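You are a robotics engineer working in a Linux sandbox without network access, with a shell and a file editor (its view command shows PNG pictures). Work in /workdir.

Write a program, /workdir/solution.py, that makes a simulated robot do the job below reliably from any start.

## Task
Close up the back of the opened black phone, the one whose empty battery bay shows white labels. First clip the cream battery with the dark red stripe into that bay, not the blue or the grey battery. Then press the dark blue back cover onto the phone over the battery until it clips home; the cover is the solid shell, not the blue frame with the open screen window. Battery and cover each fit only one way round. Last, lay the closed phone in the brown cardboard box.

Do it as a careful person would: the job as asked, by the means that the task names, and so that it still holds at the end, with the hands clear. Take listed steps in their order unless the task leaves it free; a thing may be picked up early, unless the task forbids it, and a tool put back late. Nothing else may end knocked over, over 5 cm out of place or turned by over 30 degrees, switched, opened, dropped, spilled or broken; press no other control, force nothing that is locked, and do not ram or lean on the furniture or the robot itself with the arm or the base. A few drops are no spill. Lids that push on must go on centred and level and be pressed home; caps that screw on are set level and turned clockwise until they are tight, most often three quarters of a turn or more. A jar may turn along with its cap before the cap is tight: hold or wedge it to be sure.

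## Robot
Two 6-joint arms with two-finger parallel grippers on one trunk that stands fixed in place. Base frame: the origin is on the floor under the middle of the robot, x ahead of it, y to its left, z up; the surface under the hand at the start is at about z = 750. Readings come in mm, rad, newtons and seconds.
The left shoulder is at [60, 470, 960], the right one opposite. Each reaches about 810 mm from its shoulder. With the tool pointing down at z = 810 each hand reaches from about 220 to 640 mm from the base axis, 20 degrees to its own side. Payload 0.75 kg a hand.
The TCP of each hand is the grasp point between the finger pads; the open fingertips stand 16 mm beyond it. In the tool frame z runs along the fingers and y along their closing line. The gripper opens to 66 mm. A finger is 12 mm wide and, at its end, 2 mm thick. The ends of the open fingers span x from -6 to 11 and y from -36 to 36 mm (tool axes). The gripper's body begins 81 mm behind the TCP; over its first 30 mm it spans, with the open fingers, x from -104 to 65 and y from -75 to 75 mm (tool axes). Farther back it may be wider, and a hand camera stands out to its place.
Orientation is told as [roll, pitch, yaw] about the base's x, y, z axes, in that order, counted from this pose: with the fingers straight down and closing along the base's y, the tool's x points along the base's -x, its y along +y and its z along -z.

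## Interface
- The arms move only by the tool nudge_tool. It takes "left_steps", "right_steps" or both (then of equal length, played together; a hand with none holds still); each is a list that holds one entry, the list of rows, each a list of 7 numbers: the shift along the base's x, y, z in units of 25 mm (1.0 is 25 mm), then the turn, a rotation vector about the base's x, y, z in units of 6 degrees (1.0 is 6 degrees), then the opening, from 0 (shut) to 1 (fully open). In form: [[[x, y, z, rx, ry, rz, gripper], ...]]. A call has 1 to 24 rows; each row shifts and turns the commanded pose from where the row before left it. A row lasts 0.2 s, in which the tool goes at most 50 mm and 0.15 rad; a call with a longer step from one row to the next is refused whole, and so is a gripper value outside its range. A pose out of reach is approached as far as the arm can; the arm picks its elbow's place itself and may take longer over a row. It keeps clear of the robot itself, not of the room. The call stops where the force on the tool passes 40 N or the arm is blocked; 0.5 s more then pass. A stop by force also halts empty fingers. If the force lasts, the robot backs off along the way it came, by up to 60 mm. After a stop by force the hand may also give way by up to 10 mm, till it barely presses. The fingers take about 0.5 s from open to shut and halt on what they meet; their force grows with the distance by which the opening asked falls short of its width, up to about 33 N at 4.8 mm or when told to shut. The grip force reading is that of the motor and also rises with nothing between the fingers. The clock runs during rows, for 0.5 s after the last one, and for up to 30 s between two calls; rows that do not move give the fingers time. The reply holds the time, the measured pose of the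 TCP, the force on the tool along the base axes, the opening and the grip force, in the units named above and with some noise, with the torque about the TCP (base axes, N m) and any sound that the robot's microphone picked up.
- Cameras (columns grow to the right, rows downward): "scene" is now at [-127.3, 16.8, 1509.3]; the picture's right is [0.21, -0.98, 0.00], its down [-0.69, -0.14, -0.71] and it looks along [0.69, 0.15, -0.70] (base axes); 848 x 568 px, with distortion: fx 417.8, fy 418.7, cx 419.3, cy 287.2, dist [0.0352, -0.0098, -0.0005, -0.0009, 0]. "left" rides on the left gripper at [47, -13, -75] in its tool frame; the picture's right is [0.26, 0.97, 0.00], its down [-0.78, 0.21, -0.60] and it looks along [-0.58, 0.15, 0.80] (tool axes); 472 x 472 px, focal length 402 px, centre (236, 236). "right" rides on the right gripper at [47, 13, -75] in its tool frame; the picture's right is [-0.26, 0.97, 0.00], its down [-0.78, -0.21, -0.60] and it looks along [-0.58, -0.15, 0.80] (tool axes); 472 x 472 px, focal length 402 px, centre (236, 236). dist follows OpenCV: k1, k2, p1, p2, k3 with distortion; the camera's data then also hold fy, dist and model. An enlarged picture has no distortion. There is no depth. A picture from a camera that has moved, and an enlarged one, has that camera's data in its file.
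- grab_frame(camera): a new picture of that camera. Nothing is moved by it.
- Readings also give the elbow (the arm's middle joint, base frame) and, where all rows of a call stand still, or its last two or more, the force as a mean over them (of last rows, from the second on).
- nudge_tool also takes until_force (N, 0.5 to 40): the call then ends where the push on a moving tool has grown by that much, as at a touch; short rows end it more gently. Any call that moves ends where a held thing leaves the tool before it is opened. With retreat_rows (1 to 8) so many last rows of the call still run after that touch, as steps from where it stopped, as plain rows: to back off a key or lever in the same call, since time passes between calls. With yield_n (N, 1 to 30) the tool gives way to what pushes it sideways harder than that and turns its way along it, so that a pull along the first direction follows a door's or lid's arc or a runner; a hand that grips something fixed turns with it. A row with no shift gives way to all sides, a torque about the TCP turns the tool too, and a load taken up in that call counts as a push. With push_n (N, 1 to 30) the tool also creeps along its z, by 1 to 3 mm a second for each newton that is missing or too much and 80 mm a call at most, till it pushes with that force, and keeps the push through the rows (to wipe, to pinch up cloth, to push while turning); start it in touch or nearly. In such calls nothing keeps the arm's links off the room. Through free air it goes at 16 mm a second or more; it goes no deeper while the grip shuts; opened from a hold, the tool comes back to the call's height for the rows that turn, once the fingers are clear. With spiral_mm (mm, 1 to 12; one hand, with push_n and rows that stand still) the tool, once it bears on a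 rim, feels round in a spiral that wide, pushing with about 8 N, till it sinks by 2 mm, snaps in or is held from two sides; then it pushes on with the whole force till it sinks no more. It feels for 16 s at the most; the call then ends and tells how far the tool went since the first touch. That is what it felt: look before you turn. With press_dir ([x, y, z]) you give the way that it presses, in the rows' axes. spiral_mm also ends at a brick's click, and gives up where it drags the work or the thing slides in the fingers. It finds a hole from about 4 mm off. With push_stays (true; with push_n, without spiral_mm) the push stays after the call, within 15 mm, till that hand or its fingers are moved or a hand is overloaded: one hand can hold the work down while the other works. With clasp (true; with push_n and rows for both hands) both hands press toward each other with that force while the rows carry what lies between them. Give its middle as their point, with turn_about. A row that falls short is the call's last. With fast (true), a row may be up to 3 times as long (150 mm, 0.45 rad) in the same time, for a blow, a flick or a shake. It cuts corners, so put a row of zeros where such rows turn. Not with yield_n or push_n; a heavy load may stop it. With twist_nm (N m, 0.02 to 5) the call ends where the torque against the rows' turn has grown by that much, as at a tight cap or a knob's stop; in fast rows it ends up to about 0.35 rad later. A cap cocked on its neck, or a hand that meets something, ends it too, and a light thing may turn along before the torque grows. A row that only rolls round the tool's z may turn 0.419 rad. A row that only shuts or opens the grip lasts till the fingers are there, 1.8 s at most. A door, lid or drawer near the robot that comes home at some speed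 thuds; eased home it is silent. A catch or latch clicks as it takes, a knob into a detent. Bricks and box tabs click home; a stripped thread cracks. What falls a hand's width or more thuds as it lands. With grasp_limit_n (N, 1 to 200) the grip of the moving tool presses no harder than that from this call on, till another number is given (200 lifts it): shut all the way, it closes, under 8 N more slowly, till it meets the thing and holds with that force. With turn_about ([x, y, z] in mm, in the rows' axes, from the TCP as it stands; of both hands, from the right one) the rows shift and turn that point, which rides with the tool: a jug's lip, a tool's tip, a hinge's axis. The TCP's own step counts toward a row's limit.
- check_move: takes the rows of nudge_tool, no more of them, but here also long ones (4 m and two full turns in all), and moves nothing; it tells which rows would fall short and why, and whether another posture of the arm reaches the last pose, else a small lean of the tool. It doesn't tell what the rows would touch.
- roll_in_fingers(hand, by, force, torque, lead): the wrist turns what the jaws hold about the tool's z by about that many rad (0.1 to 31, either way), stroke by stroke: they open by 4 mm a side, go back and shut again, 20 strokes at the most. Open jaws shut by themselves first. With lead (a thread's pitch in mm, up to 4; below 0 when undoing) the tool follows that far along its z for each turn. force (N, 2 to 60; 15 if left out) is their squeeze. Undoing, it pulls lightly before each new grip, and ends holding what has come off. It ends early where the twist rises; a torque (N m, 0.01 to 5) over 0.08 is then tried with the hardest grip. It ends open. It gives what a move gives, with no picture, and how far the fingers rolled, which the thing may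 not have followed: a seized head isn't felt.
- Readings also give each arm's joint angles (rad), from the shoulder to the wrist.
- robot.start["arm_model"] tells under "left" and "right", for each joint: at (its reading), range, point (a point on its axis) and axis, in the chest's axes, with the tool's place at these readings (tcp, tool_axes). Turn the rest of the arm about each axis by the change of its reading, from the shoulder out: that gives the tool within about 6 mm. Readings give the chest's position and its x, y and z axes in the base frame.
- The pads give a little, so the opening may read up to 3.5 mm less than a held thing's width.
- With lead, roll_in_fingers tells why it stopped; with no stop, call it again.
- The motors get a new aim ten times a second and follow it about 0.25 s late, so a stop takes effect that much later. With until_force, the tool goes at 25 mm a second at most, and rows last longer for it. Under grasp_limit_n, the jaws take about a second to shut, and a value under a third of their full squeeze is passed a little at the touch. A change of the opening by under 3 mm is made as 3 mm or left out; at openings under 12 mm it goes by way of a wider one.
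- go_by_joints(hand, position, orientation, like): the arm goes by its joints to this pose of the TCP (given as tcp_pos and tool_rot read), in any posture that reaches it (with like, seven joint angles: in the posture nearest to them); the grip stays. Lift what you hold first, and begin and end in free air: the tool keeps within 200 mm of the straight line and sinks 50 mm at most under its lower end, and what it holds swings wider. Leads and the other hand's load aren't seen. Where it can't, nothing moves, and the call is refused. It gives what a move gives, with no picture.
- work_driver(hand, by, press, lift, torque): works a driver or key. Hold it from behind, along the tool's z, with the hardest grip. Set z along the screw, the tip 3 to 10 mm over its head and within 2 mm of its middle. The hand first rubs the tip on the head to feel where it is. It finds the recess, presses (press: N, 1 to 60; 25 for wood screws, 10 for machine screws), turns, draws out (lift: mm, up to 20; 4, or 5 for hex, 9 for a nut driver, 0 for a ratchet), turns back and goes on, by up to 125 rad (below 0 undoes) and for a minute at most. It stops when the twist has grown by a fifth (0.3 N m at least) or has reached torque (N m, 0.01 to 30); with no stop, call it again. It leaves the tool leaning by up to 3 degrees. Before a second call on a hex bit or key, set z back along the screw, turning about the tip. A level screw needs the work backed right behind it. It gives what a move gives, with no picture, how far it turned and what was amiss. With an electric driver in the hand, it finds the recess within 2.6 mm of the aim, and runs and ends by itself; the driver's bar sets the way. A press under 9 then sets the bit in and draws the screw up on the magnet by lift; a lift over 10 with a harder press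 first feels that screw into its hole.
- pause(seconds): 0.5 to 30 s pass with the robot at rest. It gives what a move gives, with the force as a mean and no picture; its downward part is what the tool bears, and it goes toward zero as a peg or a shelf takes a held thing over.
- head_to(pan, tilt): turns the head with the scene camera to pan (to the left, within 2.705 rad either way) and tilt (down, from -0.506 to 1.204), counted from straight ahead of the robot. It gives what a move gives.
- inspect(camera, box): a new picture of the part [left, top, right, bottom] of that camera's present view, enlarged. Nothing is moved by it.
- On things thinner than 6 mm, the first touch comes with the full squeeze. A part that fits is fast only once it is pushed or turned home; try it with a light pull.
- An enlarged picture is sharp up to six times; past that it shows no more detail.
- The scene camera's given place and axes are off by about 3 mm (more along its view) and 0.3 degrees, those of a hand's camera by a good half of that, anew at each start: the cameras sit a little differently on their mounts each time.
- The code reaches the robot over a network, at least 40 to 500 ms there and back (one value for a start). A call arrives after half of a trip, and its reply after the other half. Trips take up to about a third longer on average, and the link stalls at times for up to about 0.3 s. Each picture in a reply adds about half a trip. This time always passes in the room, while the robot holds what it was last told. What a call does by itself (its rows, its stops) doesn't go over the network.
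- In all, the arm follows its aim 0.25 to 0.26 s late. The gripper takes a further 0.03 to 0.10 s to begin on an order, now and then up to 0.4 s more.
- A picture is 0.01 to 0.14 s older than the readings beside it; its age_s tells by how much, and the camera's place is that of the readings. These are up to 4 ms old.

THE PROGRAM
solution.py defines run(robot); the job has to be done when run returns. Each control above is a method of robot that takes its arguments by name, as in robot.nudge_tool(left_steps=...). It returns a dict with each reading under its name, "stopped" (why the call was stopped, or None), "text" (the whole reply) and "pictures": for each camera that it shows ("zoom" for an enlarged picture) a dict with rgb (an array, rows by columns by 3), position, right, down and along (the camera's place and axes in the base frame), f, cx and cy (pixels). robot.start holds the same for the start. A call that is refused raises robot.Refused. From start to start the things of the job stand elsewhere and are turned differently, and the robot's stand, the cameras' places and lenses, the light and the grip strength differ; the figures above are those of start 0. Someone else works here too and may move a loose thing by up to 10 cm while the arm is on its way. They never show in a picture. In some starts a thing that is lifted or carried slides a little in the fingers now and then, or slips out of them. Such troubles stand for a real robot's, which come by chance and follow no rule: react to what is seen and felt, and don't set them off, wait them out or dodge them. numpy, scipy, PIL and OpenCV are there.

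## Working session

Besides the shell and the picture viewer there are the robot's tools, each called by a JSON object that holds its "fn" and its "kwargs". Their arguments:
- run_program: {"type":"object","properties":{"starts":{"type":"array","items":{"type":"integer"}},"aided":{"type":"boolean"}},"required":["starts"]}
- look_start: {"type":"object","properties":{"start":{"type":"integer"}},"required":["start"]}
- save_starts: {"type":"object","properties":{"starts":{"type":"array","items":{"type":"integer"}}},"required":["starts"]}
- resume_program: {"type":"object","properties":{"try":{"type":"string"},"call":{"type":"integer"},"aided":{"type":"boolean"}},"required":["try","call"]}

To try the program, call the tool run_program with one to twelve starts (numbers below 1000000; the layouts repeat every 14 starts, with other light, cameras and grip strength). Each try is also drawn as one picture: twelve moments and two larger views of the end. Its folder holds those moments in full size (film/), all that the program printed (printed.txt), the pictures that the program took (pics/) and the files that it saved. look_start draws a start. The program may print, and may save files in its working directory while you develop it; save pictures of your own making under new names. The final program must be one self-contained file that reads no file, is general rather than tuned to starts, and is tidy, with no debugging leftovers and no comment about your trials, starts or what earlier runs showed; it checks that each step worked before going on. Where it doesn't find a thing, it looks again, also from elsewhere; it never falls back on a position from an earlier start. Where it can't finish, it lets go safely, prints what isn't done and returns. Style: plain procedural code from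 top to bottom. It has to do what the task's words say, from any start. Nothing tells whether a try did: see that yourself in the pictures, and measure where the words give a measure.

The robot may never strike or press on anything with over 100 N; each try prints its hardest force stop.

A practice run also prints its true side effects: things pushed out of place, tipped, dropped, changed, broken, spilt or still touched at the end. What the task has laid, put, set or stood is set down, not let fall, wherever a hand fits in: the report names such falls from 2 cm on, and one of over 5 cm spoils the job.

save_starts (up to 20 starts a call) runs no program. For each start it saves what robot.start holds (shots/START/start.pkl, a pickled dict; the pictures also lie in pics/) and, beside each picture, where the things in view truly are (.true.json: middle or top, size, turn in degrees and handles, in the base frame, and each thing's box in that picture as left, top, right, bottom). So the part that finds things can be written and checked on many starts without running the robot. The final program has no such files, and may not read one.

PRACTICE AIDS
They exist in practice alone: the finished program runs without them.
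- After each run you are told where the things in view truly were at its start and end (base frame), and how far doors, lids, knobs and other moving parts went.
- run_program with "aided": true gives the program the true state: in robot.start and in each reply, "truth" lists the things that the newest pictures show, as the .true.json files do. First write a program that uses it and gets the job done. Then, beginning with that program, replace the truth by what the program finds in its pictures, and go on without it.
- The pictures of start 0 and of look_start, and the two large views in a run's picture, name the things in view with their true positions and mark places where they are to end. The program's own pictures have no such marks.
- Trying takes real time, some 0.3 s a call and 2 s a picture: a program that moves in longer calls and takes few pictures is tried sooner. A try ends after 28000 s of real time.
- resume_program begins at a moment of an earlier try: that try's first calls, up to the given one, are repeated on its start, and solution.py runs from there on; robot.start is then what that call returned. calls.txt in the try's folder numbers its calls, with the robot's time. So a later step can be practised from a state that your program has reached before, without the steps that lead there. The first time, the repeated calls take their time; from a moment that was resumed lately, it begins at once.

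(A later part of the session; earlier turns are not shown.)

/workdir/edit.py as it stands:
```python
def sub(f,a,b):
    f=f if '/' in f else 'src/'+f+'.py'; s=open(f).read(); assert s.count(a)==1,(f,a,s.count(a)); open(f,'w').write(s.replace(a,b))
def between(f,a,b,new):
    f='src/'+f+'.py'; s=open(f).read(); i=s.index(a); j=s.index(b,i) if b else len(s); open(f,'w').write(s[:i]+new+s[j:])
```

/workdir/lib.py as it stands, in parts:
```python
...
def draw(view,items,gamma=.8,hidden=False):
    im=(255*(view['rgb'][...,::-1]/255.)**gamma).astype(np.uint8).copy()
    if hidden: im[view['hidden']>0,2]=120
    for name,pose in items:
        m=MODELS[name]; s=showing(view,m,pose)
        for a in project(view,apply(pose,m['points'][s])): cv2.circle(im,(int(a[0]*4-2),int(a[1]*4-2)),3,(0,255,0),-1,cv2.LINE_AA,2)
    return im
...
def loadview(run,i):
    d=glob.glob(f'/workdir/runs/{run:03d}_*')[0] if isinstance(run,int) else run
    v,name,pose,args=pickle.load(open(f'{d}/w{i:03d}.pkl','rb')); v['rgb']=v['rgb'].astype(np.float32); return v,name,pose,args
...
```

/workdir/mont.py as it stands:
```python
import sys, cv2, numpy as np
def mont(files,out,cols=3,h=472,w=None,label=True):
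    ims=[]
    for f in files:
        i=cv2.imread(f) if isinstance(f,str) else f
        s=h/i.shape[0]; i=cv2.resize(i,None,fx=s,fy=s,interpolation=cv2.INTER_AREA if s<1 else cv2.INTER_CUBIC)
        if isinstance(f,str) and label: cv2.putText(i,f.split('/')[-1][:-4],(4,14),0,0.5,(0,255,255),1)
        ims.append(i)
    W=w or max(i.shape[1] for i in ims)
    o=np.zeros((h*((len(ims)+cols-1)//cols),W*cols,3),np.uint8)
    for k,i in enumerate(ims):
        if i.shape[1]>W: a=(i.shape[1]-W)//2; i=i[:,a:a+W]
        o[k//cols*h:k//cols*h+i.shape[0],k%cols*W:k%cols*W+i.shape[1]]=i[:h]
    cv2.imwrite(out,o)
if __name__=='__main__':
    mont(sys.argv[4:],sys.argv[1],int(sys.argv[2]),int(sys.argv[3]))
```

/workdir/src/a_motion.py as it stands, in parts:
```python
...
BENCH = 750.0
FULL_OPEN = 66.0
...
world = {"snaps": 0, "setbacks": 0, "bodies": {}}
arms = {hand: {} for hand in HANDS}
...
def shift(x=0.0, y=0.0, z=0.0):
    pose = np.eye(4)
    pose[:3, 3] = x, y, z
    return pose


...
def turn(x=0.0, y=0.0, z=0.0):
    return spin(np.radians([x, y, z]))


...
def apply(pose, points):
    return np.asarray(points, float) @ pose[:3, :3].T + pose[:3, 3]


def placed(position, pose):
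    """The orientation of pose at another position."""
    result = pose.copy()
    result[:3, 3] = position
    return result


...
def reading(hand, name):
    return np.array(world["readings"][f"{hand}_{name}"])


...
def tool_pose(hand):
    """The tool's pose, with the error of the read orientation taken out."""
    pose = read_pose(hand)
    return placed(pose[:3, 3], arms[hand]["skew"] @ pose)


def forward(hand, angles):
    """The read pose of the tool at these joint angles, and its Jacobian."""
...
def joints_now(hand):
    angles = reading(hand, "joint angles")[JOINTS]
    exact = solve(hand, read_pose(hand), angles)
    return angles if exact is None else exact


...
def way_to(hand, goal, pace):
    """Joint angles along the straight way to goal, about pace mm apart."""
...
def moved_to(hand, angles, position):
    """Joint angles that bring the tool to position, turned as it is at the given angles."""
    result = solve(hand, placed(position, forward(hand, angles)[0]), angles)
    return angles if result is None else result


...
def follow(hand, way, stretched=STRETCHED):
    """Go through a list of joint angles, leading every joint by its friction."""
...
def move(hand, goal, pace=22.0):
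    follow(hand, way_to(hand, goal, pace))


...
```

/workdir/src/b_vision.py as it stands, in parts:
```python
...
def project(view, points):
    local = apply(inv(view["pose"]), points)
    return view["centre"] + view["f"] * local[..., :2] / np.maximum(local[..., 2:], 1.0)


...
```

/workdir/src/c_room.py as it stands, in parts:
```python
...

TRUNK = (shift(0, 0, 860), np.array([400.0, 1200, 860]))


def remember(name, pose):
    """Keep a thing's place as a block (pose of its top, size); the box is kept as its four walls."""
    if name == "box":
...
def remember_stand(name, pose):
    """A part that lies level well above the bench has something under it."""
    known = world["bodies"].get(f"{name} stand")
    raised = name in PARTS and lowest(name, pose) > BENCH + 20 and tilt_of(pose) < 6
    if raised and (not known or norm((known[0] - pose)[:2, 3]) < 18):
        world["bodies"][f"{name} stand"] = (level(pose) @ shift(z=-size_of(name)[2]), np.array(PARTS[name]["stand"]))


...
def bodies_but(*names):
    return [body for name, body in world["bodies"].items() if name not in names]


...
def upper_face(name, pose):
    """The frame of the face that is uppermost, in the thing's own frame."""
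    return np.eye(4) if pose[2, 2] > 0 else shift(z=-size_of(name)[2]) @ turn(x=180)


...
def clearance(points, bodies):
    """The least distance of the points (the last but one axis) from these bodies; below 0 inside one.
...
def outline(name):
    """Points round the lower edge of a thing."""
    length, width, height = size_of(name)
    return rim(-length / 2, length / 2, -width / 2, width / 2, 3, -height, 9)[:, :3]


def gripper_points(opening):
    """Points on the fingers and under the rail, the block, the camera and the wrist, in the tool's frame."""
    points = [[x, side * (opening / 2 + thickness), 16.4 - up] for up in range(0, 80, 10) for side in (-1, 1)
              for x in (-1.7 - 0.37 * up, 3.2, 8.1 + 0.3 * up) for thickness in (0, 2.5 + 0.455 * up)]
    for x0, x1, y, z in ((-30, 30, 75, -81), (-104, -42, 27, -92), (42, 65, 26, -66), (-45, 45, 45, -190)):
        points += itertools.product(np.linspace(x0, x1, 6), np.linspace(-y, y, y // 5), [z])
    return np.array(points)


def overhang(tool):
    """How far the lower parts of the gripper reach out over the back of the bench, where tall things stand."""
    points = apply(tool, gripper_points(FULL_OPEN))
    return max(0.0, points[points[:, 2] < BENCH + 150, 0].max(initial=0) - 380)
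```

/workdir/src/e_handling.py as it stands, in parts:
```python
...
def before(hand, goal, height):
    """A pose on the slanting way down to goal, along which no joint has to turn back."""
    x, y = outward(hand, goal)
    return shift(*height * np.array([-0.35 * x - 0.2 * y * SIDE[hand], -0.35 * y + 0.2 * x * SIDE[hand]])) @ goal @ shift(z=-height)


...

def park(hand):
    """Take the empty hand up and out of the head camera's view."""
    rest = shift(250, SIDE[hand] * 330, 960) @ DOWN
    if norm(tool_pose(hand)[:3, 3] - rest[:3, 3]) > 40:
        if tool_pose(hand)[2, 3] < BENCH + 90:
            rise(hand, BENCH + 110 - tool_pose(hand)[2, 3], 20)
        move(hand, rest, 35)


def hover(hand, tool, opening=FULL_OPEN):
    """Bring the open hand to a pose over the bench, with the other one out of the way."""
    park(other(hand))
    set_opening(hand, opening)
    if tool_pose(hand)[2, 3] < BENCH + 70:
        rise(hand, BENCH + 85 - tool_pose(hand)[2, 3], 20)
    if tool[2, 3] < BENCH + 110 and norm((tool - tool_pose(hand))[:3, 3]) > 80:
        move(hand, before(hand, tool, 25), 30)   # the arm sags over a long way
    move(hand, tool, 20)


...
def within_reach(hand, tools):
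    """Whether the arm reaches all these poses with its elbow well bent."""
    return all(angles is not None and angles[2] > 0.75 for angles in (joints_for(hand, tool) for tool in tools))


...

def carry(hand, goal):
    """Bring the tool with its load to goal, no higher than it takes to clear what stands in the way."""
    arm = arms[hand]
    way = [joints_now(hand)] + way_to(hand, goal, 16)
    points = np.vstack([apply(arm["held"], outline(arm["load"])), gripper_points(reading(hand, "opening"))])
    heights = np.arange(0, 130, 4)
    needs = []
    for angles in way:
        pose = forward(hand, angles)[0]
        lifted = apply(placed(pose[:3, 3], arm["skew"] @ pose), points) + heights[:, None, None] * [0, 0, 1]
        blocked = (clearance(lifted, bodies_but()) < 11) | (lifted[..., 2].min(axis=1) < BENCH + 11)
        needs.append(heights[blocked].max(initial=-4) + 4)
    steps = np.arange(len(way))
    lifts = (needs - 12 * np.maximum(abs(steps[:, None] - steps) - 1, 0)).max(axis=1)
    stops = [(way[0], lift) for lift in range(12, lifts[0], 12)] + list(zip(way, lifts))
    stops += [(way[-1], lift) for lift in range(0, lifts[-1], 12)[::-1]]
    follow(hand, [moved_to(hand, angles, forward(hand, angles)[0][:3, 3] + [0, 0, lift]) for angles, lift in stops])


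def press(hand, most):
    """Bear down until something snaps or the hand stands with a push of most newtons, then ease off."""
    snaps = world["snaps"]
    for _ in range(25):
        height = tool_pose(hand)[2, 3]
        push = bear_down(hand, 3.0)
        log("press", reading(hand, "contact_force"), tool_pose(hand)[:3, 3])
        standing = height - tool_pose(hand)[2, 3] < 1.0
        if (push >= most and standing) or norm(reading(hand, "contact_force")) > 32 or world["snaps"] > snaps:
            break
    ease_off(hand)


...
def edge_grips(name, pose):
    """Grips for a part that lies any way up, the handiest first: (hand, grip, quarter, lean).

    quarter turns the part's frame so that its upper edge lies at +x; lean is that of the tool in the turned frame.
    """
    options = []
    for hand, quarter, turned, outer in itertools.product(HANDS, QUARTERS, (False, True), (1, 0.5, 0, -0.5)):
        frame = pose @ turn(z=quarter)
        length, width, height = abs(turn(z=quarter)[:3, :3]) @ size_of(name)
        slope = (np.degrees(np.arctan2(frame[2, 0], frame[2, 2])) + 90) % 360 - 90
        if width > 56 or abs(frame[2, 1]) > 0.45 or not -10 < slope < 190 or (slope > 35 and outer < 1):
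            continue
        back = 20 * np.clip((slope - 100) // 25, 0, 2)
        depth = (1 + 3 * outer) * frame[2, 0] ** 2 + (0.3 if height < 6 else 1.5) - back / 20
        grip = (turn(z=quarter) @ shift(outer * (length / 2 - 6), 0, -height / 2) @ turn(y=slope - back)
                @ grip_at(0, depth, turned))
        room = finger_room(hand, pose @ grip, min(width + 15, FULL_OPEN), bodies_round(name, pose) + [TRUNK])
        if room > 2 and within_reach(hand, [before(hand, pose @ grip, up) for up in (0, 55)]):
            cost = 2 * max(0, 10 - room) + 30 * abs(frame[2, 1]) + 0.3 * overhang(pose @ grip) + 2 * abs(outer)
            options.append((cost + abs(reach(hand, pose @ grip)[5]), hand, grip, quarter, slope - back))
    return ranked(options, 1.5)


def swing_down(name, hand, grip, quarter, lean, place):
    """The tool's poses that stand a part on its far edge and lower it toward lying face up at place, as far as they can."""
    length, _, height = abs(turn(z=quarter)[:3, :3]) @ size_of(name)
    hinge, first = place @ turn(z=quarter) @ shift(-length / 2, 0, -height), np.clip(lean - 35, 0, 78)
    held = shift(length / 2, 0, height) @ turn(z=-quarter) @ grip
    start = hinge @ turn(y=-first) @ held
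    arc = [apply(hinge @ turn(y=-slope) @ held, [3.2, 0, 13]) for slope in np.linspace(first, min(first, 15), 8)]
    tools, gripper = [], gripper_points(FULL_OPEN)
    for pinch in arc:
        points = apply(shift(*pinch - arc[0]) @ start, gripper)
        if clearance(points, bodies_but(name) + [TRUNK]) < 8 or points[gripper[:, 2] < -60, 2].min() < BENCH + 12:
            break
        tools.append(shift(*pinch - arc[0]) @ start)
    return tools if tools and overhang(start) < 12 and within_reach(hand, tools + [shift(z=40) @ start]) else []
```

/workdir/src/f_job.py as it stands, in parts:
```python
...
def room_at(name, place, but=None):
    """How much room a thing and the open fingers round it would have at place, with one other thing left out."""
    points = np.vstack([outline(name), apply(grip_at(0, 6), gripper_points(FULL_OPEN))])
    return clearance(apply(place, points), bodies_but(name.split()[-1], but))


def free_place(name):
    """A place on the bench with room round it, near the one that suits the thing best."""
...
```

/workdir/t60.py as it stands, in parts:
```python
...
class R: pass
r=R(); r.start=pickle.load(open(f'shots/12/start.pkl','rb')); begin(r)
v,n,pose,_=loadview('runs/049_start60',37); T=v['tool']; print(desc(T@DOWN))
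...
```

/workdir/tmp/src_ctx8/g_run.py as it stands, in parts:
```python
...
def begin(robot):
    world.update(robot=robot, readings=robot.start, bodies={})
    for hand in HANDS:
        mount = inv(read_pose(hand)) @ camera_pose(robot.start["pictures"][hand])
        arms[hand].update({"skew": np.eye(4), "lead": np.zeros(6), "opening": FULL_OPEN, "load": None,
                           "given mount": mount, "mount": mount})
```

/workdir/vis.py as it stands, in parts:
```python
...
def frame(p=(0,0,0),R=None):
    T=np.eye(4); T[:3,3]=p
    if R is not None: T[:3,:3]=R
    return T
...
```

{"fn": "resume_program", "kwargs": {"try": "049_start29", "call": 262, "aided": true}}

```text
start 29: the program ran to its end; ended at 641 s after 124 calls; force stops 0; side effects: none; picture: runs/050_start29/film.png
truly, at the start (base frame, mm): opened keypad phone middle [285.0, 116.0, 756.0], turned 105.0 degrees; box for repaired phones top [615.0, 85.0, 752.0], turned 90.0 degrees; cream phone battery middle [400.0, -50.0, 788.0], turned 90.0 degrees; small transformer middle [404.0, -51.0, 767.0], turned 90.0 degrees; phone back cover middle [400.0, 200.0, 781.0], turned 90.0 degrees; hot air station plug middle [510.0, 400.0, 783.0], turned 90.0 degrees; hot air heat knob middle [469.0, -202.0, 808.0], turned to -0.0 degrees (shut -120.0, open 120.0); solder wire spool middle [416.0, 200.0, 763.0], turned 90.0 degrees; hot air switch middle [474.0, -245.0, 807.0], turned to 12.0 degrees (shut 12.0, open -12.0); grey phone battery middle [545.0, 250.0, 753.0], turned 172.0 degrees; hot air station middle [545.0, -216.0, 817.0], turned -90.0 degrees; charging hub plug middle [510.0, 497.0, 783.0], turned 90.0 degrees; hot air station flex middle [513.0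, 168.0, 757.0]; hot air handpiece middle [584.0, -138.0, 795.0], turned -180.0 degrees; blue phone battery middle [605.0, 225.0, 753.0], turned -160.0 degrees; hot air cradle middle [593.0, -138.0, 780.0], turned 90.0 degrees
truly, at the end (base frame, mm): opened keypad phone middle [618.0, 108.0, 759.0], turned -90.0 degrees; box for repaired phones top [615.0, 85.0, 752.0], turned 90.0 degrees; solder wire spool middle [415.0, 200.0, 763.0], turned 90.0 degrees; hot air switch middle [474.0, -245.0, 807.0], turned to 12.0 degrees (shut 12.0, open -12.0); green flux lid middle [330.0, 530.0, 771.0], turned 90.0 degrees; hot air heat knob middle [469.0, -202.0, 808.0], turned to -0.0 degrees (shut -120.0, open 120.0); flux jar middle [330.0, 530.0, 762.0], turned 90.0 degrees; hot air station plug middle [510.0, 400.0, 783.0], turned 90.0 degrees; hot air station middle [545.0, -216.0, 817.0], turned -90.0 degrees; grey phone battery middle [545.0, 250.0, 753.0], turned 172.0 degrees; hot air station flex middle [513.0, 168.0, 757.0]; small transformer middle [404.0, -50.0, 767.0], turned 90.0 degrees; parts tray middle [330.0, 650.0, 759.0], turned 90.0 degrees; blue phone battery middle [605.0, 225.0, 753.0], turned -160.0 degrees; hot air handpiece middle [584.0, -138.0, 795.0], turned -180.0 degrees; hot air cradle middle [593.0, -138.0, 780.0], turned 90.0 degrees
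truly, parts that move: hot air heat knob turns from -120 (shut) to 120 (open) degrees: -0 at the start, -0 to -0 on the way, -0 at the end; hot air switch turns from 12 (shut) to -12 (open) degrees: 12 at the start, 12 to 12 on the way, 12 at the end; tweezer leg turns from 0 (shut) to 3 (open) degrees: -0 at the start, -0 to -0 on the way, -0 at the end
```

{"fn": "resume_program", "kwargs": {"try": "049_start59", "call": 65, "aided": true}}

```text
start 59: the program ran to its end; ended at 242 s after 63 calls; force stops 4, the hardest at 46 N; side effects: battery tipped; picture: runs/051_start59/film.png
truly, at the start (base frame, mm): opened keypad phone middle [313.0, 17.0, 756.0], turned 64.0 degrees; box for repaired phones top [581.0, -29.0, 752.0], turned 102.0 degrees; phone back cover middle [350.0, 150.0, 781.0], turned 90.0 degrees; cream phone battery middle [350.0, -100.0, 788.0], turned 90.0 degrees; solder wire spool middle [366.0, 150.0, 763.0], turned 90.0 degrees; hot air heat knob middle [419.0, -252.0, 808.0], turned to -0.0 degrees (shut -120.0, open 120.0); small transformer middle [354.0, -101.0, 767.0], turned 90.0 degrees; hot air switch middle [424.0, -295.0, 807.0], turned to 12.0 degrees (shut 12.0, open -12.0); hot air station middle [495.0, -266.0, 817.0], turned -90.0 degrees; hot air station flex middle [463.0, 118.0, 757.0]; grey phone battery middle [495.0, 200.0, 753.0], turned 172.0 degrees; hot air handpiece middle [534.0, -188.0, 795.0], turned -180.0 degrees; hot air station plug middle [460.0, 350.0, 783.0], turned 90.0 degrees; hot air cradle middle [543.0, -188.0, 780.0], turned 90.0 degrees; blue phone battery middle [555.0, 175.0, 753.0], turned -160.0 degrees; box for repaired phones middle [581.0, -29.0,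 780.0], turned 102.0 degrees
truly, at the end (base frame, mm): opened keypad phone middle [274.0, -31.0, 756.0], turned -1.0 degrees; box for repaired phones top [581.0, -29.0, 752.0], turned 102.0 degrees; hot air heat knob middle [425.0, -282.0, 806.0], turned to -0.0 degrees (shut -120.0, open 120.0); green flux lid middle [280.0, 480.0, 771.0], turned 90.0 degrees; hot air switch middle [436.0, -324.0, 802.0], turned to 12.0 degrees (shut 12.0, open -12.0); flux jar middle [280.0, 480.0, 762.0], turned 90.0 degrees; hot air station plug middle [460.0, 350.0, 783.0], turned 90.0 degrees; phone back cover middle [350.0, 150.0, 781.0], turned 90.0 degrees; cream phone battery middle [280.0, -139.0, 753.0], turned -146.0 degrees; hot air station middle [502.0, -287.0, 818.0], turned -83.0 degrees; solder wire spool middle [366.0, 150.0, 763.0], turned 90.0 degrees; small transformer middle [355.0, -100.0, 767.0], turned 90.0 degrees; parts tray middle [280.0, 600.0, 759.0], turned 90.0 degrees; grey phone battery middle [495.0, 200.0, 753.0], turned 172.0 degrees; hot air handpiece middle [535.0, -188.0, 795.0], turned 179.0 degrees; hot air station flex middle [468.0, 99.0, 758.0]
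truly, parts that move: hot air heat knob turns from -120 (shut) to 120 (open) degrees: -0 at the start, -0 to -0 on the way, -0 at the end; hot air switch turns from 12 (shut) to -12 (open) degrees: 12 at the start, 12 to 12 on the way, 12 at the end
```

{"fn": "resume_program", "kwargs": {"try": "049_start60", "call": 92, "aided": true}}

```text
start 60: the program ran to its end; ended at 628 s after 246 calls; force stops 0; side effects: none; picture: runs/052_start60/film.png
truly, at the start (base frame, mm): opened keypad phone middle [313.0, 2.0, 756.0], turned 72.0 degrees; box for repaired phones top [520.0, -27.0, 758.0], turned 76.0 degrees; cream phone battery middle [350.0, -100.0, 788.0], turned 90.0 degrees; hot air heat knob middle [419.0, -252.0, 808.0], turned to -0.0 degrees (shut -120.0, open 120.0); small transformer middle [354.0, -101.0, 767.0], turned 90.0 degrees; phone back cover middle [350.0, 150.0, 781.0], turned 90.0 degrees; hot air switch middle [424.0, -295.0, 807.0], turned to 12.0 degrees (shut 12.0, open -12.0); solder wire spool middle [366.0, 150.0, 763.0], turned 90.0 degrees; hot air station middle [495.0, -266.0, 817.0], turned -90.0 degrees; hot air station flex middle [462.0, 116.0, 758.0]; hot air handpiece middle [534.0, -188.0, 795.0], turned -180.0 degrees; grey phone battery middle [495.0, 200.0, 753.0], turned 172.0 degrees; box for repaired phones middle [522.0, -28.0, 785.0], turned 76.0 degrees; hot air cradle middle [543.0, -188.0, 780.0], turned 90.0 degrees; hot air station plug middle [460.0, 350.0, 783.0], turned 90.0 degrees; blue phone battery middle [555.0, 175.0, 753.0], turned -160.0 degrees
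truly, at the end (base frame, mm): opened keypad phone middle [541.0, -40.0, 761.0], turned -24.0 degrees; box for repaired phones top [521.0, -28.0, 756.0], turned 75.0 degrees; hot air switch middle [424.0, -295.0, 807.0], turned to 12.0 degrees (shut 12.0, open -12.0); green flux lid middle [280.0, 480.0, 771.0], turned 90.0 degrees; hot air heat knob middle [419.0, -252.0, 808.0], turned to -0.0 degrees (shut -120.0, open 120.0); flux jar middle [280.0, 480.0, 762.0], turned 90.0 degrees; hot air station plug middle [460.0, 350.0, 783.0], turned 90.0 degrees; hot air station middle [495.0, -266.0, 817.0], turned -90.0 degrees; charging hub plug middle [460.0, 447.0, 783.0], turned 90.0 degrees; solder wire spool middle [366.0, 150.0, 763.0], turned 90.0 degrees; small transformer middle [355.0, -101.0, 767.0], turned 90.0 degrees; parts tray middle [280.0, 600.0, 759.0], turned 90.0 degrees; grey phone battery middle [495.0, 200.0, 753.0], turned 172.0 degrees; hot air station flex middle [462.0, 117.0, 759.0]; hot air handpiece middle [534.0, -188.0, 795.0], turned -180.0 degrees; hot air cradle middle [543.0, -188.0, 780.0], turned 90.0 degrees
truly, parts that move: hot air heat knob turns from -120 (shut) to 120 (open) degrees: -0 at the start, -0 to -0 on the way, -0 at the end; hot air switch turns from 12 (shut) to -12 (open) degrees: 12 at the start, 12 to 12 on the way, 12 at the end
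```

```bash
cd /workdir && grep -v "stops so far" runs/051_start59/out.txt | cut -c1-170 | head -50; tail -32 runs/051_start59/trace.txt | cut -c1-100
```

```text
   RESUME 049_start59 65
   STEP clip the battery into the phone
  [0] #68 tumbled battery [ 301.  -130.7  737.5] rpy [177.3  -1.5 -76. ] body:1.00 cap:1.00 
  [1] #72 tumbled battery [ 293.9 -125.8  748.5] rpy [179.2   1.2 -74.4] body:1.00 cap:1.00 TRUE [293, -132] top 755 yaw -255 tilt 180
  [2] #72 plain phone [273.2 -24.8 758.4] rpy [ -0.    0.1 -90.4] body:1.00 
   swing right [ 34.3   0.  -14.6] rpy [  0.   38.8 180. ] [ 263.3 -155.   777. ] rpy [ -0. -78. -75.] 5
   BYSTANDER hot air heat knob # 74 [ 419. -252.  808.   -0.] -> [ 422. -260.  808.   -0.]
   BYSTANDER hot air switch # 74 [ 424. -295.  807.   12.] -> [ 428. -302.  807.   12.]
   BYSTANDER hot air station # 74 [ 495. -266.  817.  -90.] -> [ 498. -271.  817.  -88.]
Trouble while trying to clip the battery into the phone: the right arm was stopped: stopped in row 17 (right hand): the force on the tool passed its limit at 40 N (the re
   TRUTH phone[274, -31, 756] yaw -91 tilt 1 battery[293, -132, 753] yaw -255 tilt 180 cover[350, 150, 781] yaw 0 tilt 0
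KEPT trouble call 75
  [3] #78 tumbled battery [ 301.2 -130.8  737.2] rpy [177.3  -1.6 -76.1] body:1.00 cap:1.00 
  [4] #82 tumbled battery [ 294.2 -125.6  748.7] rpy [179.2   1.2 -74.4] body:1.00 cap:1.00 TRUE [293, -132] top 755 yaw -255 tilt 180
  [5] #82 plain phone [273.5 -24.5 758.6] rpy [  0.    0.1 -90.4] body:1.00 
   swing right [ 34.3   0.  -14.6] rpy [  0.   38.8 180. ] [ 263.3 -155.   777. ] rpy [ -0. -78. -75.] 5
   BYSTANDER hot air heat knob # 84 [ 422. -260.  808.   -0.] -> [ 425. -266.  808.   -0.]
   BYSTANDER hot air switch # 84 [ 428. -302.  807.   12.] -> [ 433. -309.  807.   12.]
   BYSTANDER hot air station # 84 [ 498. -271.  817.  -88.] -> [ 501. -275.  817.  -86.]
   BYSTANDER hot air handpiece # 84 [ 534. -188.  795. -180.] -> [ 534. -188.  795.  179.]
Trouble while trying to clip the battery into the phone: the right arm was stopped: stopped in row 17 (right hand): the force on the tool passed its limit at 40 N (the re
   TRUTH phone[274, -31, 756] yaw -91 tilt 1 battery[293, -132, 753] yaw -255 tilt 180 cover[350, 150, 781] yaw 0 tilt 0
KEPT trouble call 85
  [6] #88 tumbled battery [ 301.5 -130.9  736.7] rpy [177.4  -1.7 -76.1] body:1.00 cap:1.00 
  [7] #92 tumbled battery [ 294.2 -125.6  748.9] rpy [179.3   1.1 -74.4] body:1.00 cap:1.00 TRUE [293, -132] top 755 yaw -255 tilt 180
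  [8] #92 plain phone [273.6 -24.4 758.7] rpy [  0.    0.1 -90.4] body:1.00 
   swing right [ 34.4   0.  -14.6] rpy [  0.   38.9 180. ] [ 263.3 -155.   777. ] rpy [ -0. -78. -75.] 5
   BYSTANDER hot air heat knob # 94 [ 425. -266.  808.   -0.] -> [ 426. -270.  808.   -0.]
   BYSTANDER hot air switch # 94 [ 433. -309.  807.   12.] -> [ 435. -312.  807.   12.]
   BYSTANDER hot air station # 94 [ 501. -275.  817.  -86.] -> [ 503. -278.  817.  -86.]
  [9] #95 tumbled battery [ 288.6 -132.2  746.6] rpy [179.7  -0.3 -74.7] body:0.98 
  [10] #97 tumbled battery [ 289.1 -132.8  746.7] rpy [179.1  -0.2 -74.7] body:0.94 
  [11] #99 tumbled battery [ 289.3 -131.8  746.9] rpy [179.9  -1.2 -74.5] body:0.94 
  [12] #101 tumbled battery [ 289.5 -131.9  747. ] rpy [179.6  -1.  -74.6] body:1.00 
   miss [-0.8 -0.4 -0.2]
  [13] #104 tumbled battery [ 287.1 -132.9  761.3] rpy [179.5  -2.5 -74.4] body:0.98 
Trouble while trying to clip the battery into the phone: the right arm was stopped: stopped in row 11 (right hand): the held thing left the tool; the commanded pose is no
   TRUTH phone[274, -31, 756] yaw -91 tilt 1 battery[280, -139, 753] yaw -236 tilt 180 cover[350, 150, 781] yaw 0 tilt 0
KEPT trouble call 106
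  [14] #109 tumbled battery [ 289.9 -139.   732.6] rpy [178.4  -1.8 -56.2] body:1.00 cap:1.00 
  [15] #113 tumbled battery [ 281.6 -132.9  748.1] rpy [179.   -0.7 -55.7] body:0.99 TRUE [280, -139] top 755 yaw -236 tilt 180
  [16] #113 plain phone [258.6 -27.4 749.7] rpy [   0.     0.1 -102.4] body:0.05 
   swing right [ 34.7   0.  -14.1] rpy [  0.   40.7 180. ] [ 263.3 -155.   777. ] rpy [ -0. -78. -75.] 5
Trouble while trying to clip the battery into the phone: the right arm was stopped: stopped in row 13 (right hand): the force on the tool passed its limit at 46 N (the re
   TRUTH phone[274, -31, 756] yaw -91 tilt 1 battery[280, -139, 753] yaw -236 tilt 180 cover[350, 150, 781] yaw 0 tilt 0
KEPT trouble call 116
  [17] #119 tumbled battery [ 290.1 -139.1  732.3] rpy [178.4  -1.9 -56.2] body:1.00 cap:1.00 
  [18] #123 tumbled battery [ 279.3 -133.9  749.2] rpy [-179.3    0.2  -55.4] body:1.00 cap:1.00 TRUE [280, -139] top 755 yaw -236 tilt 180
  [19] #123 plain phone [272.2 -25.2 759.6] rpy [ -0.2   0.6 -90.5] body:1.00 
   swing right [ 34.5   0.  -14.4] rpy [  0.   39.8 180. ] [ 263.3 -155.   777. ] rpy [ -0. -78. -75.] 5
81 r n3 q[0.935, 0.276, 2.009, 0.855] p[278, -175, 836] F[-6, -9, 4] o65.8 
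83 r n2 q[0.937, 0.278, 2.005, 0.853] p[278, -174, 836] F[-4, -9, 2] o48.8 
84 r n22 q[0.609, 0.325, 2.094, 0.845] p[294, -188, 826] F[0, 0, 2] o48.8 STOP
86 r n3 q[0.613, 0.25, 2.058, 0.927] p[297, -185, 860] F[1, -1, -9] o48.8 
87 r n10 q[0.632, -0.354, 2.262, 1.23] p[250, -331, 963] F[11, 6, 0] o48.8 
89 r n2 q[0.634, -0.358, 2.265, 1.232] p[249, -332, 963] F[4, 1, -2] o65.8 
90 r n12 q[0.915, 0.206, 2.012, 0.93] p[278, -186, 861] F[-6, -10, 2] o65.8 
91 r n3 q[0.935, 0.271, 2.011, 0.846] p[279, -175, 838] F[0, -2, 5] o65.8 
93 r n2 q[0.937, 0.272, 2.012, 0.843] p[279, -174, 837] F[2, 2, 4] o48.8 
94 r n22 q[0.447, 0.368, 2.257, 0.75] p[307, -215, 802] F[1, 1, 6] o48.8 
96 r n9 q[0.545, 0.443, 2.25, 0.66] p[300, -187, 779] F[-7, -6, 6] o48.8 
98 r n5 q[0.574, 0.485, 2.22, 0.644] p[300, -176, 769] F[-7, -6, 7] o48.8 
100 r n4 q[0.611, 0.511, 2.196, 0.618] p[299, -165, 762] F[-8, -8, 8] o49.0 
102 r n2 q[0.614, 0.513, 2.194, 0.618] p[298, -164, 762] F[-6, -7, 7] o32.8 
103 r n4 q[0.614, 0.463, 2.206, 0.627] p[296, -166, 776] F[7, 6, -11] o32.8 
105 r n24 q[0.564, 0.459, 2.224, 0.759] p[288, -168, 789] F[-2, -1, 0] o0.0 STOP
107 r n6 q[0.565, 0.248, 2.201, 0.84] p[292, -164, 862] F[0, 2, -10] o0.0 
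108 r n17 q[0.63, -0.351, 2.262, 1.23] p[251, -331, 963] F[10, 6, 0] o0.0 
110 r n2 q[0.632, -0.354, 2.264, 1.234] p[249, -332, 962] F[4, 1, -4] o66.0 
111 r n8 q[0.967, 0.178, 2.072, 0.885] p[258, -185, 857] F[-5, -10, 3] o66.0 
112 r n3 q[0.99, 0.25, 2.056, 0.833] p[256, -174, 835] F[-5, -9, 3] o66.0 
114 r n2 q[0.99, 0.253, 2.053, 0.831] p[257, -173, 835] F[-5, -8, 2] o49.0 
115 r n16 q[0.653, 0.365, 1.983, 0.97] p[290, -174, 834] F[0, 0, 0] o49.0 STOP
117 r n3 q[0.653, 0.309, 1.955, 1.038] p[293, -174, 860] F[0, 1, -10] o49.0 
118 r n8 q[0.635, -0.349, 2.264, 1.222] p[251, -329, 962] F[10, 6, 0] o49.0 
120 r n2 q[0.637, -0.351, 2.265, 1.225] p[249, -330, 961] F[5, 2, -3] o66.0 
121 r n20 q[0.881, 0.222, 1.995, 0.948] p[288, -192, 859] F[-7, -9, 2] o66.0 
122 r n3 q[0.897, 0.284, 2.014, 0.848] p[288, -185, 832] F[2, -1, 6] o66.0 
124 r n2 q[0.897, 0.284, 2.021, 0.84] p[287, -186, 830] F[2, 2, 6] o49.0 
125 r n24 q[0.599, 0.386, 1.972, 0.997] p[303, -192, 827] F[1, 2, 0] o49.0 STOP
127 r n3 q[0.6, 0.325, 1.936, 1.077] p[306, -190, 858] F[-1, 0, -9] o49.0 
128 r n10 q[0.635, -0.356, 2.255, 1.234] p[251, -330, 965] F[10, 6, 0] o49.0 
```

View /workdir/runs/051_start59/film.png

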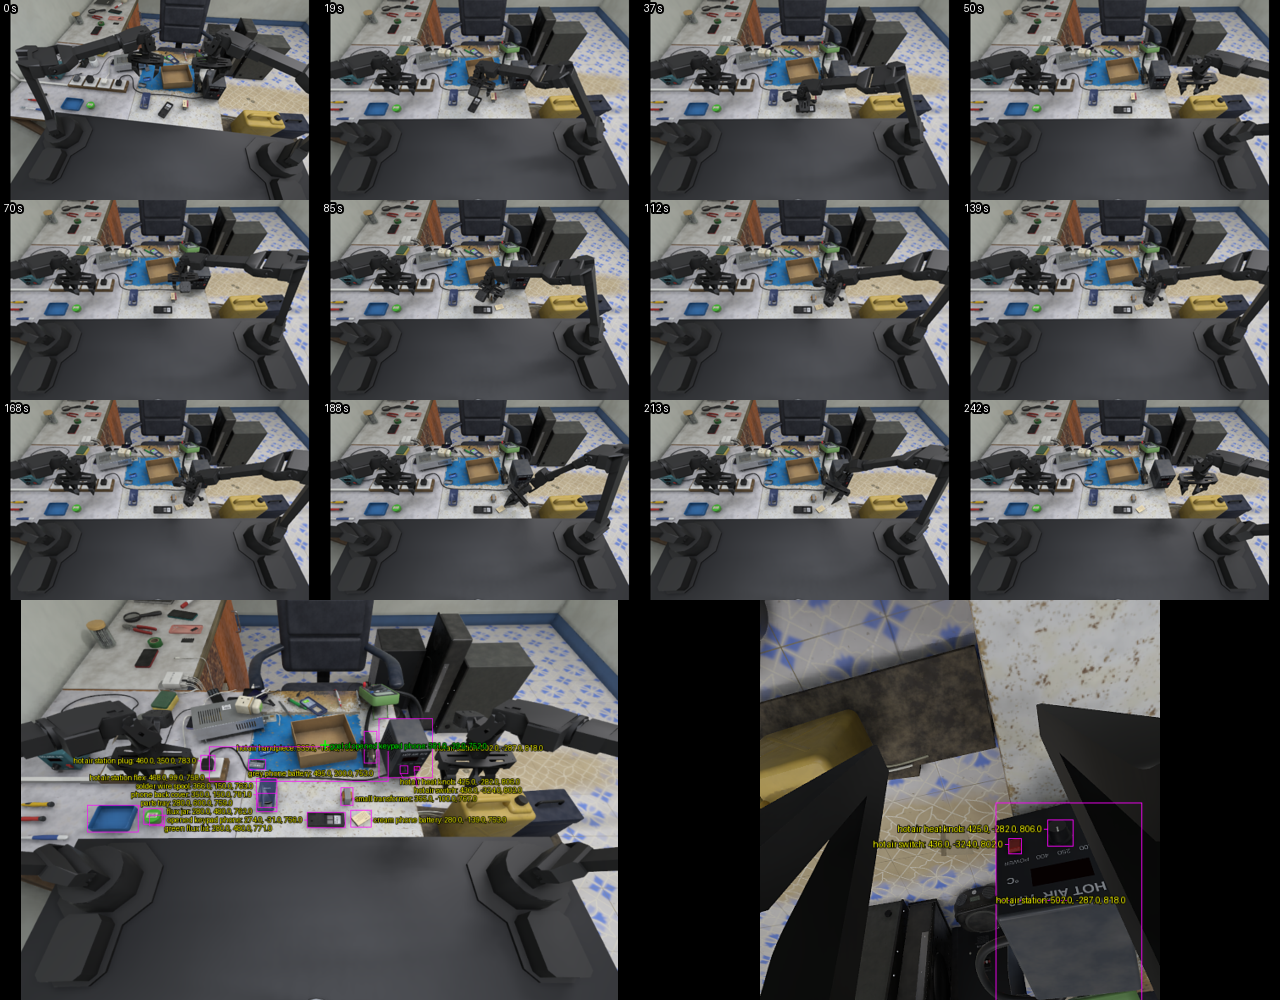

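```bash
cd /workdir && cat > /tmp/e.py <<'EOF'
from edit import *
between('c_room','def overhang(',None,'''def overhang(tool):
    """How far the gripper's body reaches out low over the back of the bench, where tall things stand."""
    points = apply(tool, GRIPPER_BODY)
    return max(0.0, points[points[:, 2] < BENCH + 150, 0].max(initial=0) - 380)
''')
between('c_room','def gripper_points(','def overhang(','''def gripper_points(opening):
    """Points on the fingers and the gripper's body, in the tool's frame."""
    return np.array([[x, side * (opening / 2 + thickness), 16.4 - up] for up in range(0, 80, 10) for side in (-1, 1)
                     for x in (-1.7 - 0.37 * up, 3.2, 8.1 + 0.3 * up) for thickness in (0, 2.5 + 0.455 * up)] + GRIPPER_BODY)


''')
sub('c_room','''np.array([400.0, 1200, 860]))
''','''np.array([400.0, 1200, 860]))
# Points under the gripper's rail, block, camera and wrist.
GRIPPER_BODY = [[x, y, z] for x0, x1, half, z in ((-30, 30, 75, -81), (-104, -42, 27, -92), (42, 65, 26, -66), (-45, 45, 45, -190))
                for x in np.linspace(x0, x1, 6) for y in np.linspace(-half, half, half // 5)]
''')
between('e_handling','def carry(','def press(','')
sub('e_handling','''def park(hand):''','''def travel(hand, goal, pace=16.0):
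    """Bring the tool with any load to goal, no higher than it takes to clear what stands in the way."""
    arm, points = arms[hand], gripper_points(reading(hand, "opening"))
    if arm["load"]:
        points = np.vstack([points, apply(arm["held"], outline(arm["load"]))])
    way = [joints_now(hand)] + way_to(hand, goal, pace)
    heights, farthest = np.arange(0, 130, 4), max(15, overhang(tool_pose(hand)), overhang(goal))
    needs = []
    for angles in way:
        pose = forward(hand, angles)[0]
        pose = placed(pose[:3, 3], arm["skew"] @ pose)
        lifted = apply(pose, points) + heights[:, None, None] * [0, 0, 1]
        blocked = (clearance(lifted, bodies_but()) < 11) | (lifted[..., 2].min(axis=1) < BENCH + 11)
        blocked |= [overhang(shift(z=height) @ pose) > farthest + 3 for height in heights]
        needs.append(heights[blocked].max(initial=-4) + 4)
    steps = np.arange(len(way))
    lifts = (needs - 12 * np.maximum(abs(steps[:, None] - steps) - 1, 0)).max(axis=1)
    stops = [(way[0], lift) for lift in range(12, lifts[0], 12)] + list(zip(way, lifts))[int(not lifts[0]):]
    stops += [(way[-1], lift) for lift in range(0, lifts[-1], 12)[::-1]]
    follow(hand, [moved_to(hand, angles, forward(hand, angles)[0][:3, 3] + [0, 0, lift]) for angles, lift in stops])


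def park(hand):''')
sub('e_handling','''        move(hand, rest, 35)''','''        travel(hand, rest, 35)''')
sub('e_handling','''        move(hand, before(hand, tool, 25), 30)   # the arm sags over a long way
    move(hand, tool, 20)''','''        travel(hand, before(hand, tool, 25), 30)   # the arm sags over a long way
    travel(hand, tool, 20)''')
sub('e_handling','''        if room > 2 and within_reach(hand, [before(hand, pose @ grip, up) for up in (0, 55)]):''','''        stops = [before(hand, pose @ grip, up) for up in (0, 25, 55)]
        if room > 2 and max(map(overhang, stops)) < 14 and within_reach(hand, stops):''')
sub('e_handling','''    tools, gripper = [], gripper_points(FULL_OPEN)
    for pinch in arc:
        points = apply(shift(*pinch - arc[0]) @ start, gripper)
        if clearance(points, bodies_but(name) + [TRUNK]) < 8 or points[gripper[:, 2] < -60, 2].min() < BENCH + 12:
            break
        tools.append(shift(*pinch - arc[0]) @ start)
''','''    tools = []
    for tool in (shift(*pinch - arc[0]) @ start for pinch in arc):
        room = clearance(apply(tool, gripper_points(FULL_OPEN)), bodies_but(name) + [TRUNK])
        if room < 8 or apply(tool, GRIPPER_BODY)[:, 2].min() < BENCH + 12 or overhang(tool) > 14:
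            break
        tools.append(tool)
''')
sub('e_handling','''tools and overhang(start) < 12 and within''','''tools and within''')
EOF
PYTHONPATH=. python3 /tmp/e.py; sed -i 's/carry(hand/travel(hand/' src/*.py; grep -n "carry\|travel(" src/*.py mains/slips.py mains/common.py | cut -c1-140; python3 mock.py 3 3,battery,293,-132,-75,180,0
```

```text
src/e_handling.py:46:def travel(hand, goal, pace=16.0):
src/e_handling.py:74:        travel(hand, rest, 35)
src/e_handling.py:84:        travel(hand, before(hand, tool, 25), 30)   # the arm sags over a long way
src/e_handling.py:85:    travel(hand, tool, 20)
src/e_handling.py:287:    travel(hand, before(hand, tool, 18))
src/f_job.py:72:        travel(hand, shift(z=14) @ tools[0])
src/f_job.py:121:    travel(hand, sightings[0] @ poses[0] @ inv(arm["held"]))
src/f_job.py:302:    travel(hand, shift(*-15 * outward(hand, tool)) @ over(hand, tool, 68 + hang))
3  172 elbow 0.91 lay out phone right [270 -30 760 -90] [-3.2 0. 10.4] | !! Done.
3 ('battery', 293.0, -132.0, -75.0, 180.0, 0.0) 214 elbow 0.91 push clear tumbled battery right -23 [ 11.6 -43.5  0. ] [-0.8 3.1 12.9] | push clear tumbled battery right -8 [-43.5 -11.6  0. ] [30.1 11.4 14.4] | swing right [ 35  0 -14 -180] [ 270 -155 777 -75] 5 | !! Done.
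```

```bash
cd /workdir && cat > t_sw5.py <<'EOF'
from lib import *
import sys
class R: pass
r=R(); r.start=pickle.load(open(f'shots/12/start.pkl','rb')); begin(r)
def setup(dx,dy,name):
    world['bodies']={}
    for n,p in (('battery',shift(350+dx,-100+dy,790)),('cover',shift(350+dx,150+dy,784))):
        remember_stand(n,p)
        if name=='battery' and n=='cover': remember(n,p)
    remember('phone',shift(275,-25,760.5)@turn(z=-90)); remember('box',shift(535,0,810)@turn(z=96))
name=sys.argv[1]
for dx,dy in ((0,0),(0,-50),(0,50)):
    setup(dx,dy,name); rest=free_place(name); print('layout',dx,dy,rest[:2,3]); t0=time.time()
    for ox,oy in ((0,0),(12,0),(12,20*(1 if name=='cover' else -1))):
        row=[]
        for yaw in range(-180,180,15):
            pose=shift(rest[0,3]+ox,rest[1,3]+oy,750)@turn(z=yaw)@turn(x=180)
            if room_at(name,pose@upper_face(name,pose))<5: row.append(' . '); continue
            G=[g for g in edge_grips(name,pose) if g[2]%180==0]
            row.append(''.join(sorted({g[0][0] for g in G})).ljust(3))
        print(ox,oy,'|'.join(row))
print('   ',' '.join(str(y).ljust(3)[-3:] for y in range(-180,180,15)))
EOF
python3 t_sw5.py battery; python3 t_sw5.py cover
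```

```text
layout 0 0 [ 265. -180.]
0 0    |   |   |   |   |r  |   |r  |   |   |   |   |   |   |   |   |   |r  |   |r  |   |   |   |   
12 0    |   |   |   |   |r  |   |r  |   |   |   |   |   |   |   |   |   |r  |   |r  |   |   |   |   
12 -20    |   |   |   |   |lr |l  |r  |   |   |   |   |   |   |   |   |   |lr |l  |r  |   |   |   |   
layout 0 -50 [ 265. -215.]
0 0    |   |   |   |   |   |   |r  |   |   |   |   |   |   |   |   |   |   |   |r  |   |   |   |   
12 0    |   |   |   |   |   |   |r  |   |   |   |   |   |   |   |   |   |   |   |r  |   |   |   |   
12 -20    |   |   |   |   |   |   |r  |   |   |   |   |   |   |   |   |   |   |   |r  |   |   |   |   
layout 0 50 [ 275. -165.]
0 0    |   |   |   |   |lr |   |r  |   |   |   |   |   |   |   |   |   |lr |   |r  |   |   |   |   
12 0    |   |   |   |   |   |lr |r  |   |   |   |   |   |   |   |   |   |   |lr |r  |   |   |   |   
12 -20    |   |   |   |   |   |lr |r  |   |   |   |   |   |   |   |   |   |   |lr |r  |   |   |   |   
    180 165 150 135 120 105 -90 -75 -60 -45 -30 -15 0   15  30  45  60  75  90  105 120 135 150 165
layout 0 0 [260. 190.]
0 0  . |   |   |   |   |l  |   |lr |   | . |   |   | . |   |   |   |   |l  |   |lr |   | . |   |   
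12 0  . | . |   |   |   |l  |   |   | . | . | . | . | . | . |   |   |   |l  |   |   | . | . | . | . 
12 20    |   |   |   |   |l  |   |   | . |   |   | . |   |   |   |   |   |l  |   |   | . |   |   | . 
layout 0 -50 [260. 175.]
0 0    |   |   |   |   |l  |   |   |   |   |   |   |   |   |   |   |   |l  |   |   |   |   |   |   
12 0    |   |   |   |   |l  |   |   |   |   |   |   |   |   |   |   |   |l  |   |   |   |   |   |   
12 20    |   |   |   |   |l  |   |   |   |   |   |   |   |   |   |   |   |l  |   |   |   |   |   |   
layout 0 50 [260. 140.]
0 0    |   |   |   |   |   |   |r  |   |   |   |   |   |   |   |   |   |   |   |r  |   |   |   |   
12 0    | . |   |   | . |   |   |r  |   |   |   |   |   | . |   |   | . |   |   |r  |   |   |   |   
12 20  . | . | . | . | . |   |   |lr |   |   |   | . | . | . | . | . | . |   |   |lr |   |   |   | . 
    180 165 150 135 120 105 -90 -75 -60 -45 -30 -15 0   15  30  45  60  75  90  105 120 135 150 165
```

```bash
cd /workdir && cat > t_trunk.py <<'EOF'
from lib import *
def ray(v,px):
    d=v['pose'][:3,:3]@np.r_[(np.array(px,float)-v['centre'])/v['f'],1]; return v['pose'][:3,3],d
import re
v=loadview('runs/049_start59',53)[0]; g=v['rgb'].mean(axis=2); H,W=g.shape
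col=g[:,W//2-5:W//2+5].mean(axis=1); r=np.argmin(np.diff(col[int(H*.7):]))+int(H*.7)+1
o,d=ray(v,(W/2,r)); print('head',[(z,round(o[0]+d[0]*(z-o[2])/d[2])) for z in (750,800,820,840,860,880)])
ims=[]
for run,i in (('runs/049_start59',54),('runs/049_start59',58),('runs/049_start29',95),('runs/049_start60',32)):
    v=loadview(run,i)[0]; im=draw(v,[],.5)
    for (x,z),c in (((200,860),(0,255,0)),((215,830),(0,0,255)),((230,800),(255,0,0))):
        P=np.array([[x,y,z] for y in range(-400,400,8)],float); L=apply(inv(v['pose']),P)
        for a in project(v,P[L[:,2]>5]):
            if abs(a).max()<2000: cv2.circle(im,(int(a[0]),int(a[1])),1,c,-1)
    ims.append(im)
cv2.imwrite('tmp/a.png',np.hstack(ims))
EOF
python3 t_trunk.py
```

```text
head [(750, 218), (800, 194), (820, 185), (840, 175), (860, 165), (880, 156)]
```

View /workdir/tmp/a.png

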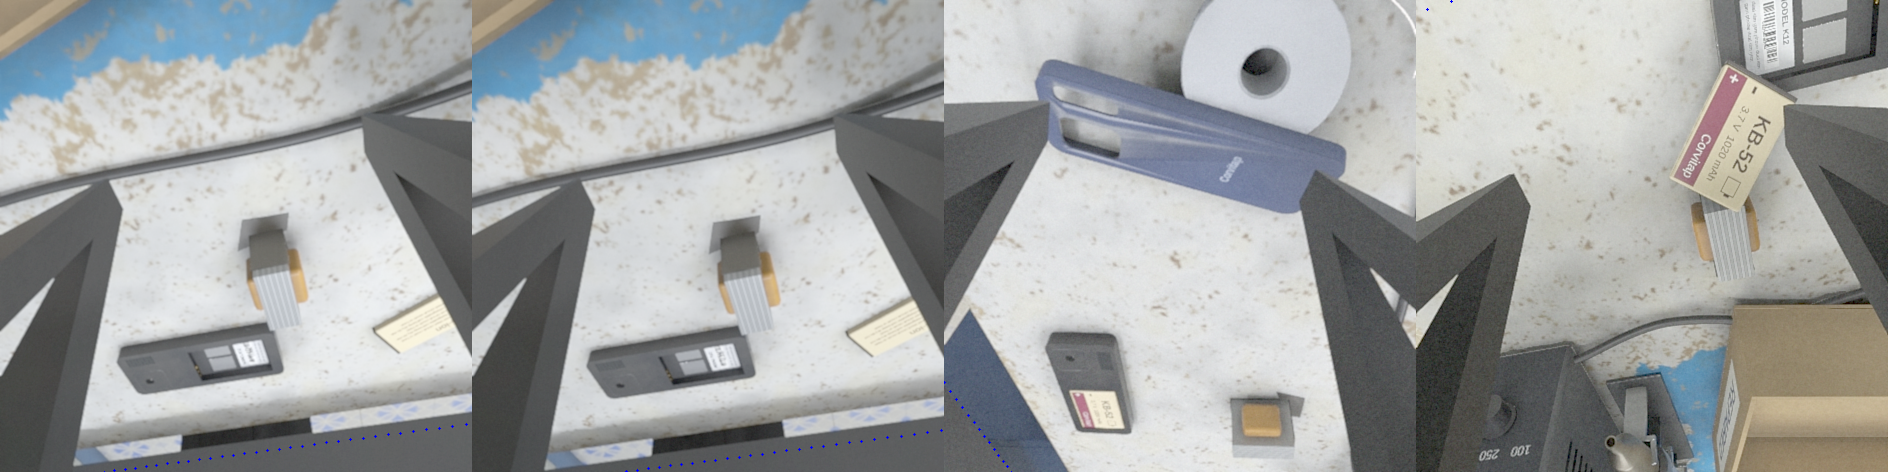

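```bash
cd /workdir && cat > /tmp/e.py <<'EOF'
from edit import *
sub('c_room','TRUNK = (shift(0, 0, 860), np.array([400.0, 1200, 860]))','TRUNK = (shift(z=830), np.array([380.0, 1200, 830]))')
between('c_room','def overhang(',None,'''def overhang(tool):
    """How far the gripper's body reaches out low over the back of the bench, where the tall things stand on the right."""
    x, y, z = apply(tool, GRIPPER_BODY).T
    return max(0.0, x[z < BENCH + np.where(y < -100, 150, 65)].max(initial=0) - 380)
''')
EOF
PYTHONPATH=. python3 /tmp/e.py; python3 t_sw5.py battery; python3 t_sw5.py cover
```

```text
layout 0 0 [ 265. -180.]
0 0    |   |   |   |   |r  |   |r  |   |   |   |   |   |   |   |   |   |r  |   |r  |   |   |   |   
12 0    |   |   |   |   |r  |r  |r  |   |   |   |   |   |   |   |   |   |r  |r  |r  |   |   |   |   
12 -20    |   |   |   |   |lr |lr |r  |   |   |   |   |   |   |   |   |   |lr |lr |r  |   |   |   |   
layout 0 -50 [ 265. -215.]
0 0    |   |   |   |   |   |   |r  |   |   |   |   |   |   |   |   |   |   |   |r  |   |   |   |   
12 0    |   |   |   |   |   |r  |r  |   |   |   |   |   |   |   |   |   |   |r  |r  |   |   |   |   
12 -20    |   |   |   |   |   |r  |r  |   |   |   |   |   |   |   |   |   |   |r  |r  |   |   |   |   
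layout 0 50 [ 275. -165.]
0 0    |   |   |   |   |lr |lr |r  |   |   |   |   |   |   |   |   |   |lr |lr |r  |   |   |   |   
12 0    |   |   |   |   |lr |lr |r  |   |   |   |   |   |   |   |   |   |lr |lr |r  |   |   |   |   
12 -20    |   |   |   |   |   |lr |r  |   |   |   |   |   |   |   |   |   |   |lr |r  |   |   |   |   
    180 165 150 135 120 105 -90 -75 -60 -45 -30 -15 0   15  30  45  60  75  90  105 120 135 150 165
layout 0 0 [260. 190.]
0 0  . |   |   |   |l  |l  |   |lr |   | . |   |   | . |   |   |   |l  |l  |   |lr |   | . |   |   
12 0  . | . |   |   |   |l  |lr |   | . | . | . | . | . | . |   |   |   |l  |lr |   | . | . | . | . 
12 20    |   |   |   |   |l  |lr |   | . |   |   | . |   |   |   |   |   |l  |lr |   | . |   |   | . 
layout 0 -50 [260. 175.]
0 0    |   |   |   |l  |l  |   |   |   |   |   |   |   |   |   |   |l  |l  |   |   |   |   |   |   
12 0    |   |   |   |   |l  |l  |   |   |   |   |   |   |   |   |   |   |l  |l  |   |   |   |   |   
12 20    |   |   |   |   |l  |l  |   |   |   |   |   |   |   |   |   |   |l  |l  |   |   |   |   |   
layout 0 50 [260. 140.]
0 0    |   |   |   |   |   |   |r  |r  |   |   |   |   |   |   |   |   |   |   |r  |r  |   |   |   
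12 0    | . |   |   | . |   |lr |r  |   |   |   |   |   | . |   |   | . |   |lr |r  |   |   |   |   
12 20  . | . | . | . | . |   |lr |lr |   |   |   | . | . | . | . | . | . |   |lr |lr |   |   |   | . 
    180 165 150 135 120 105 -90 -75 -60 -45 -30 -15 0   15  30  45  60  75  90  105 120 135 150 165
```

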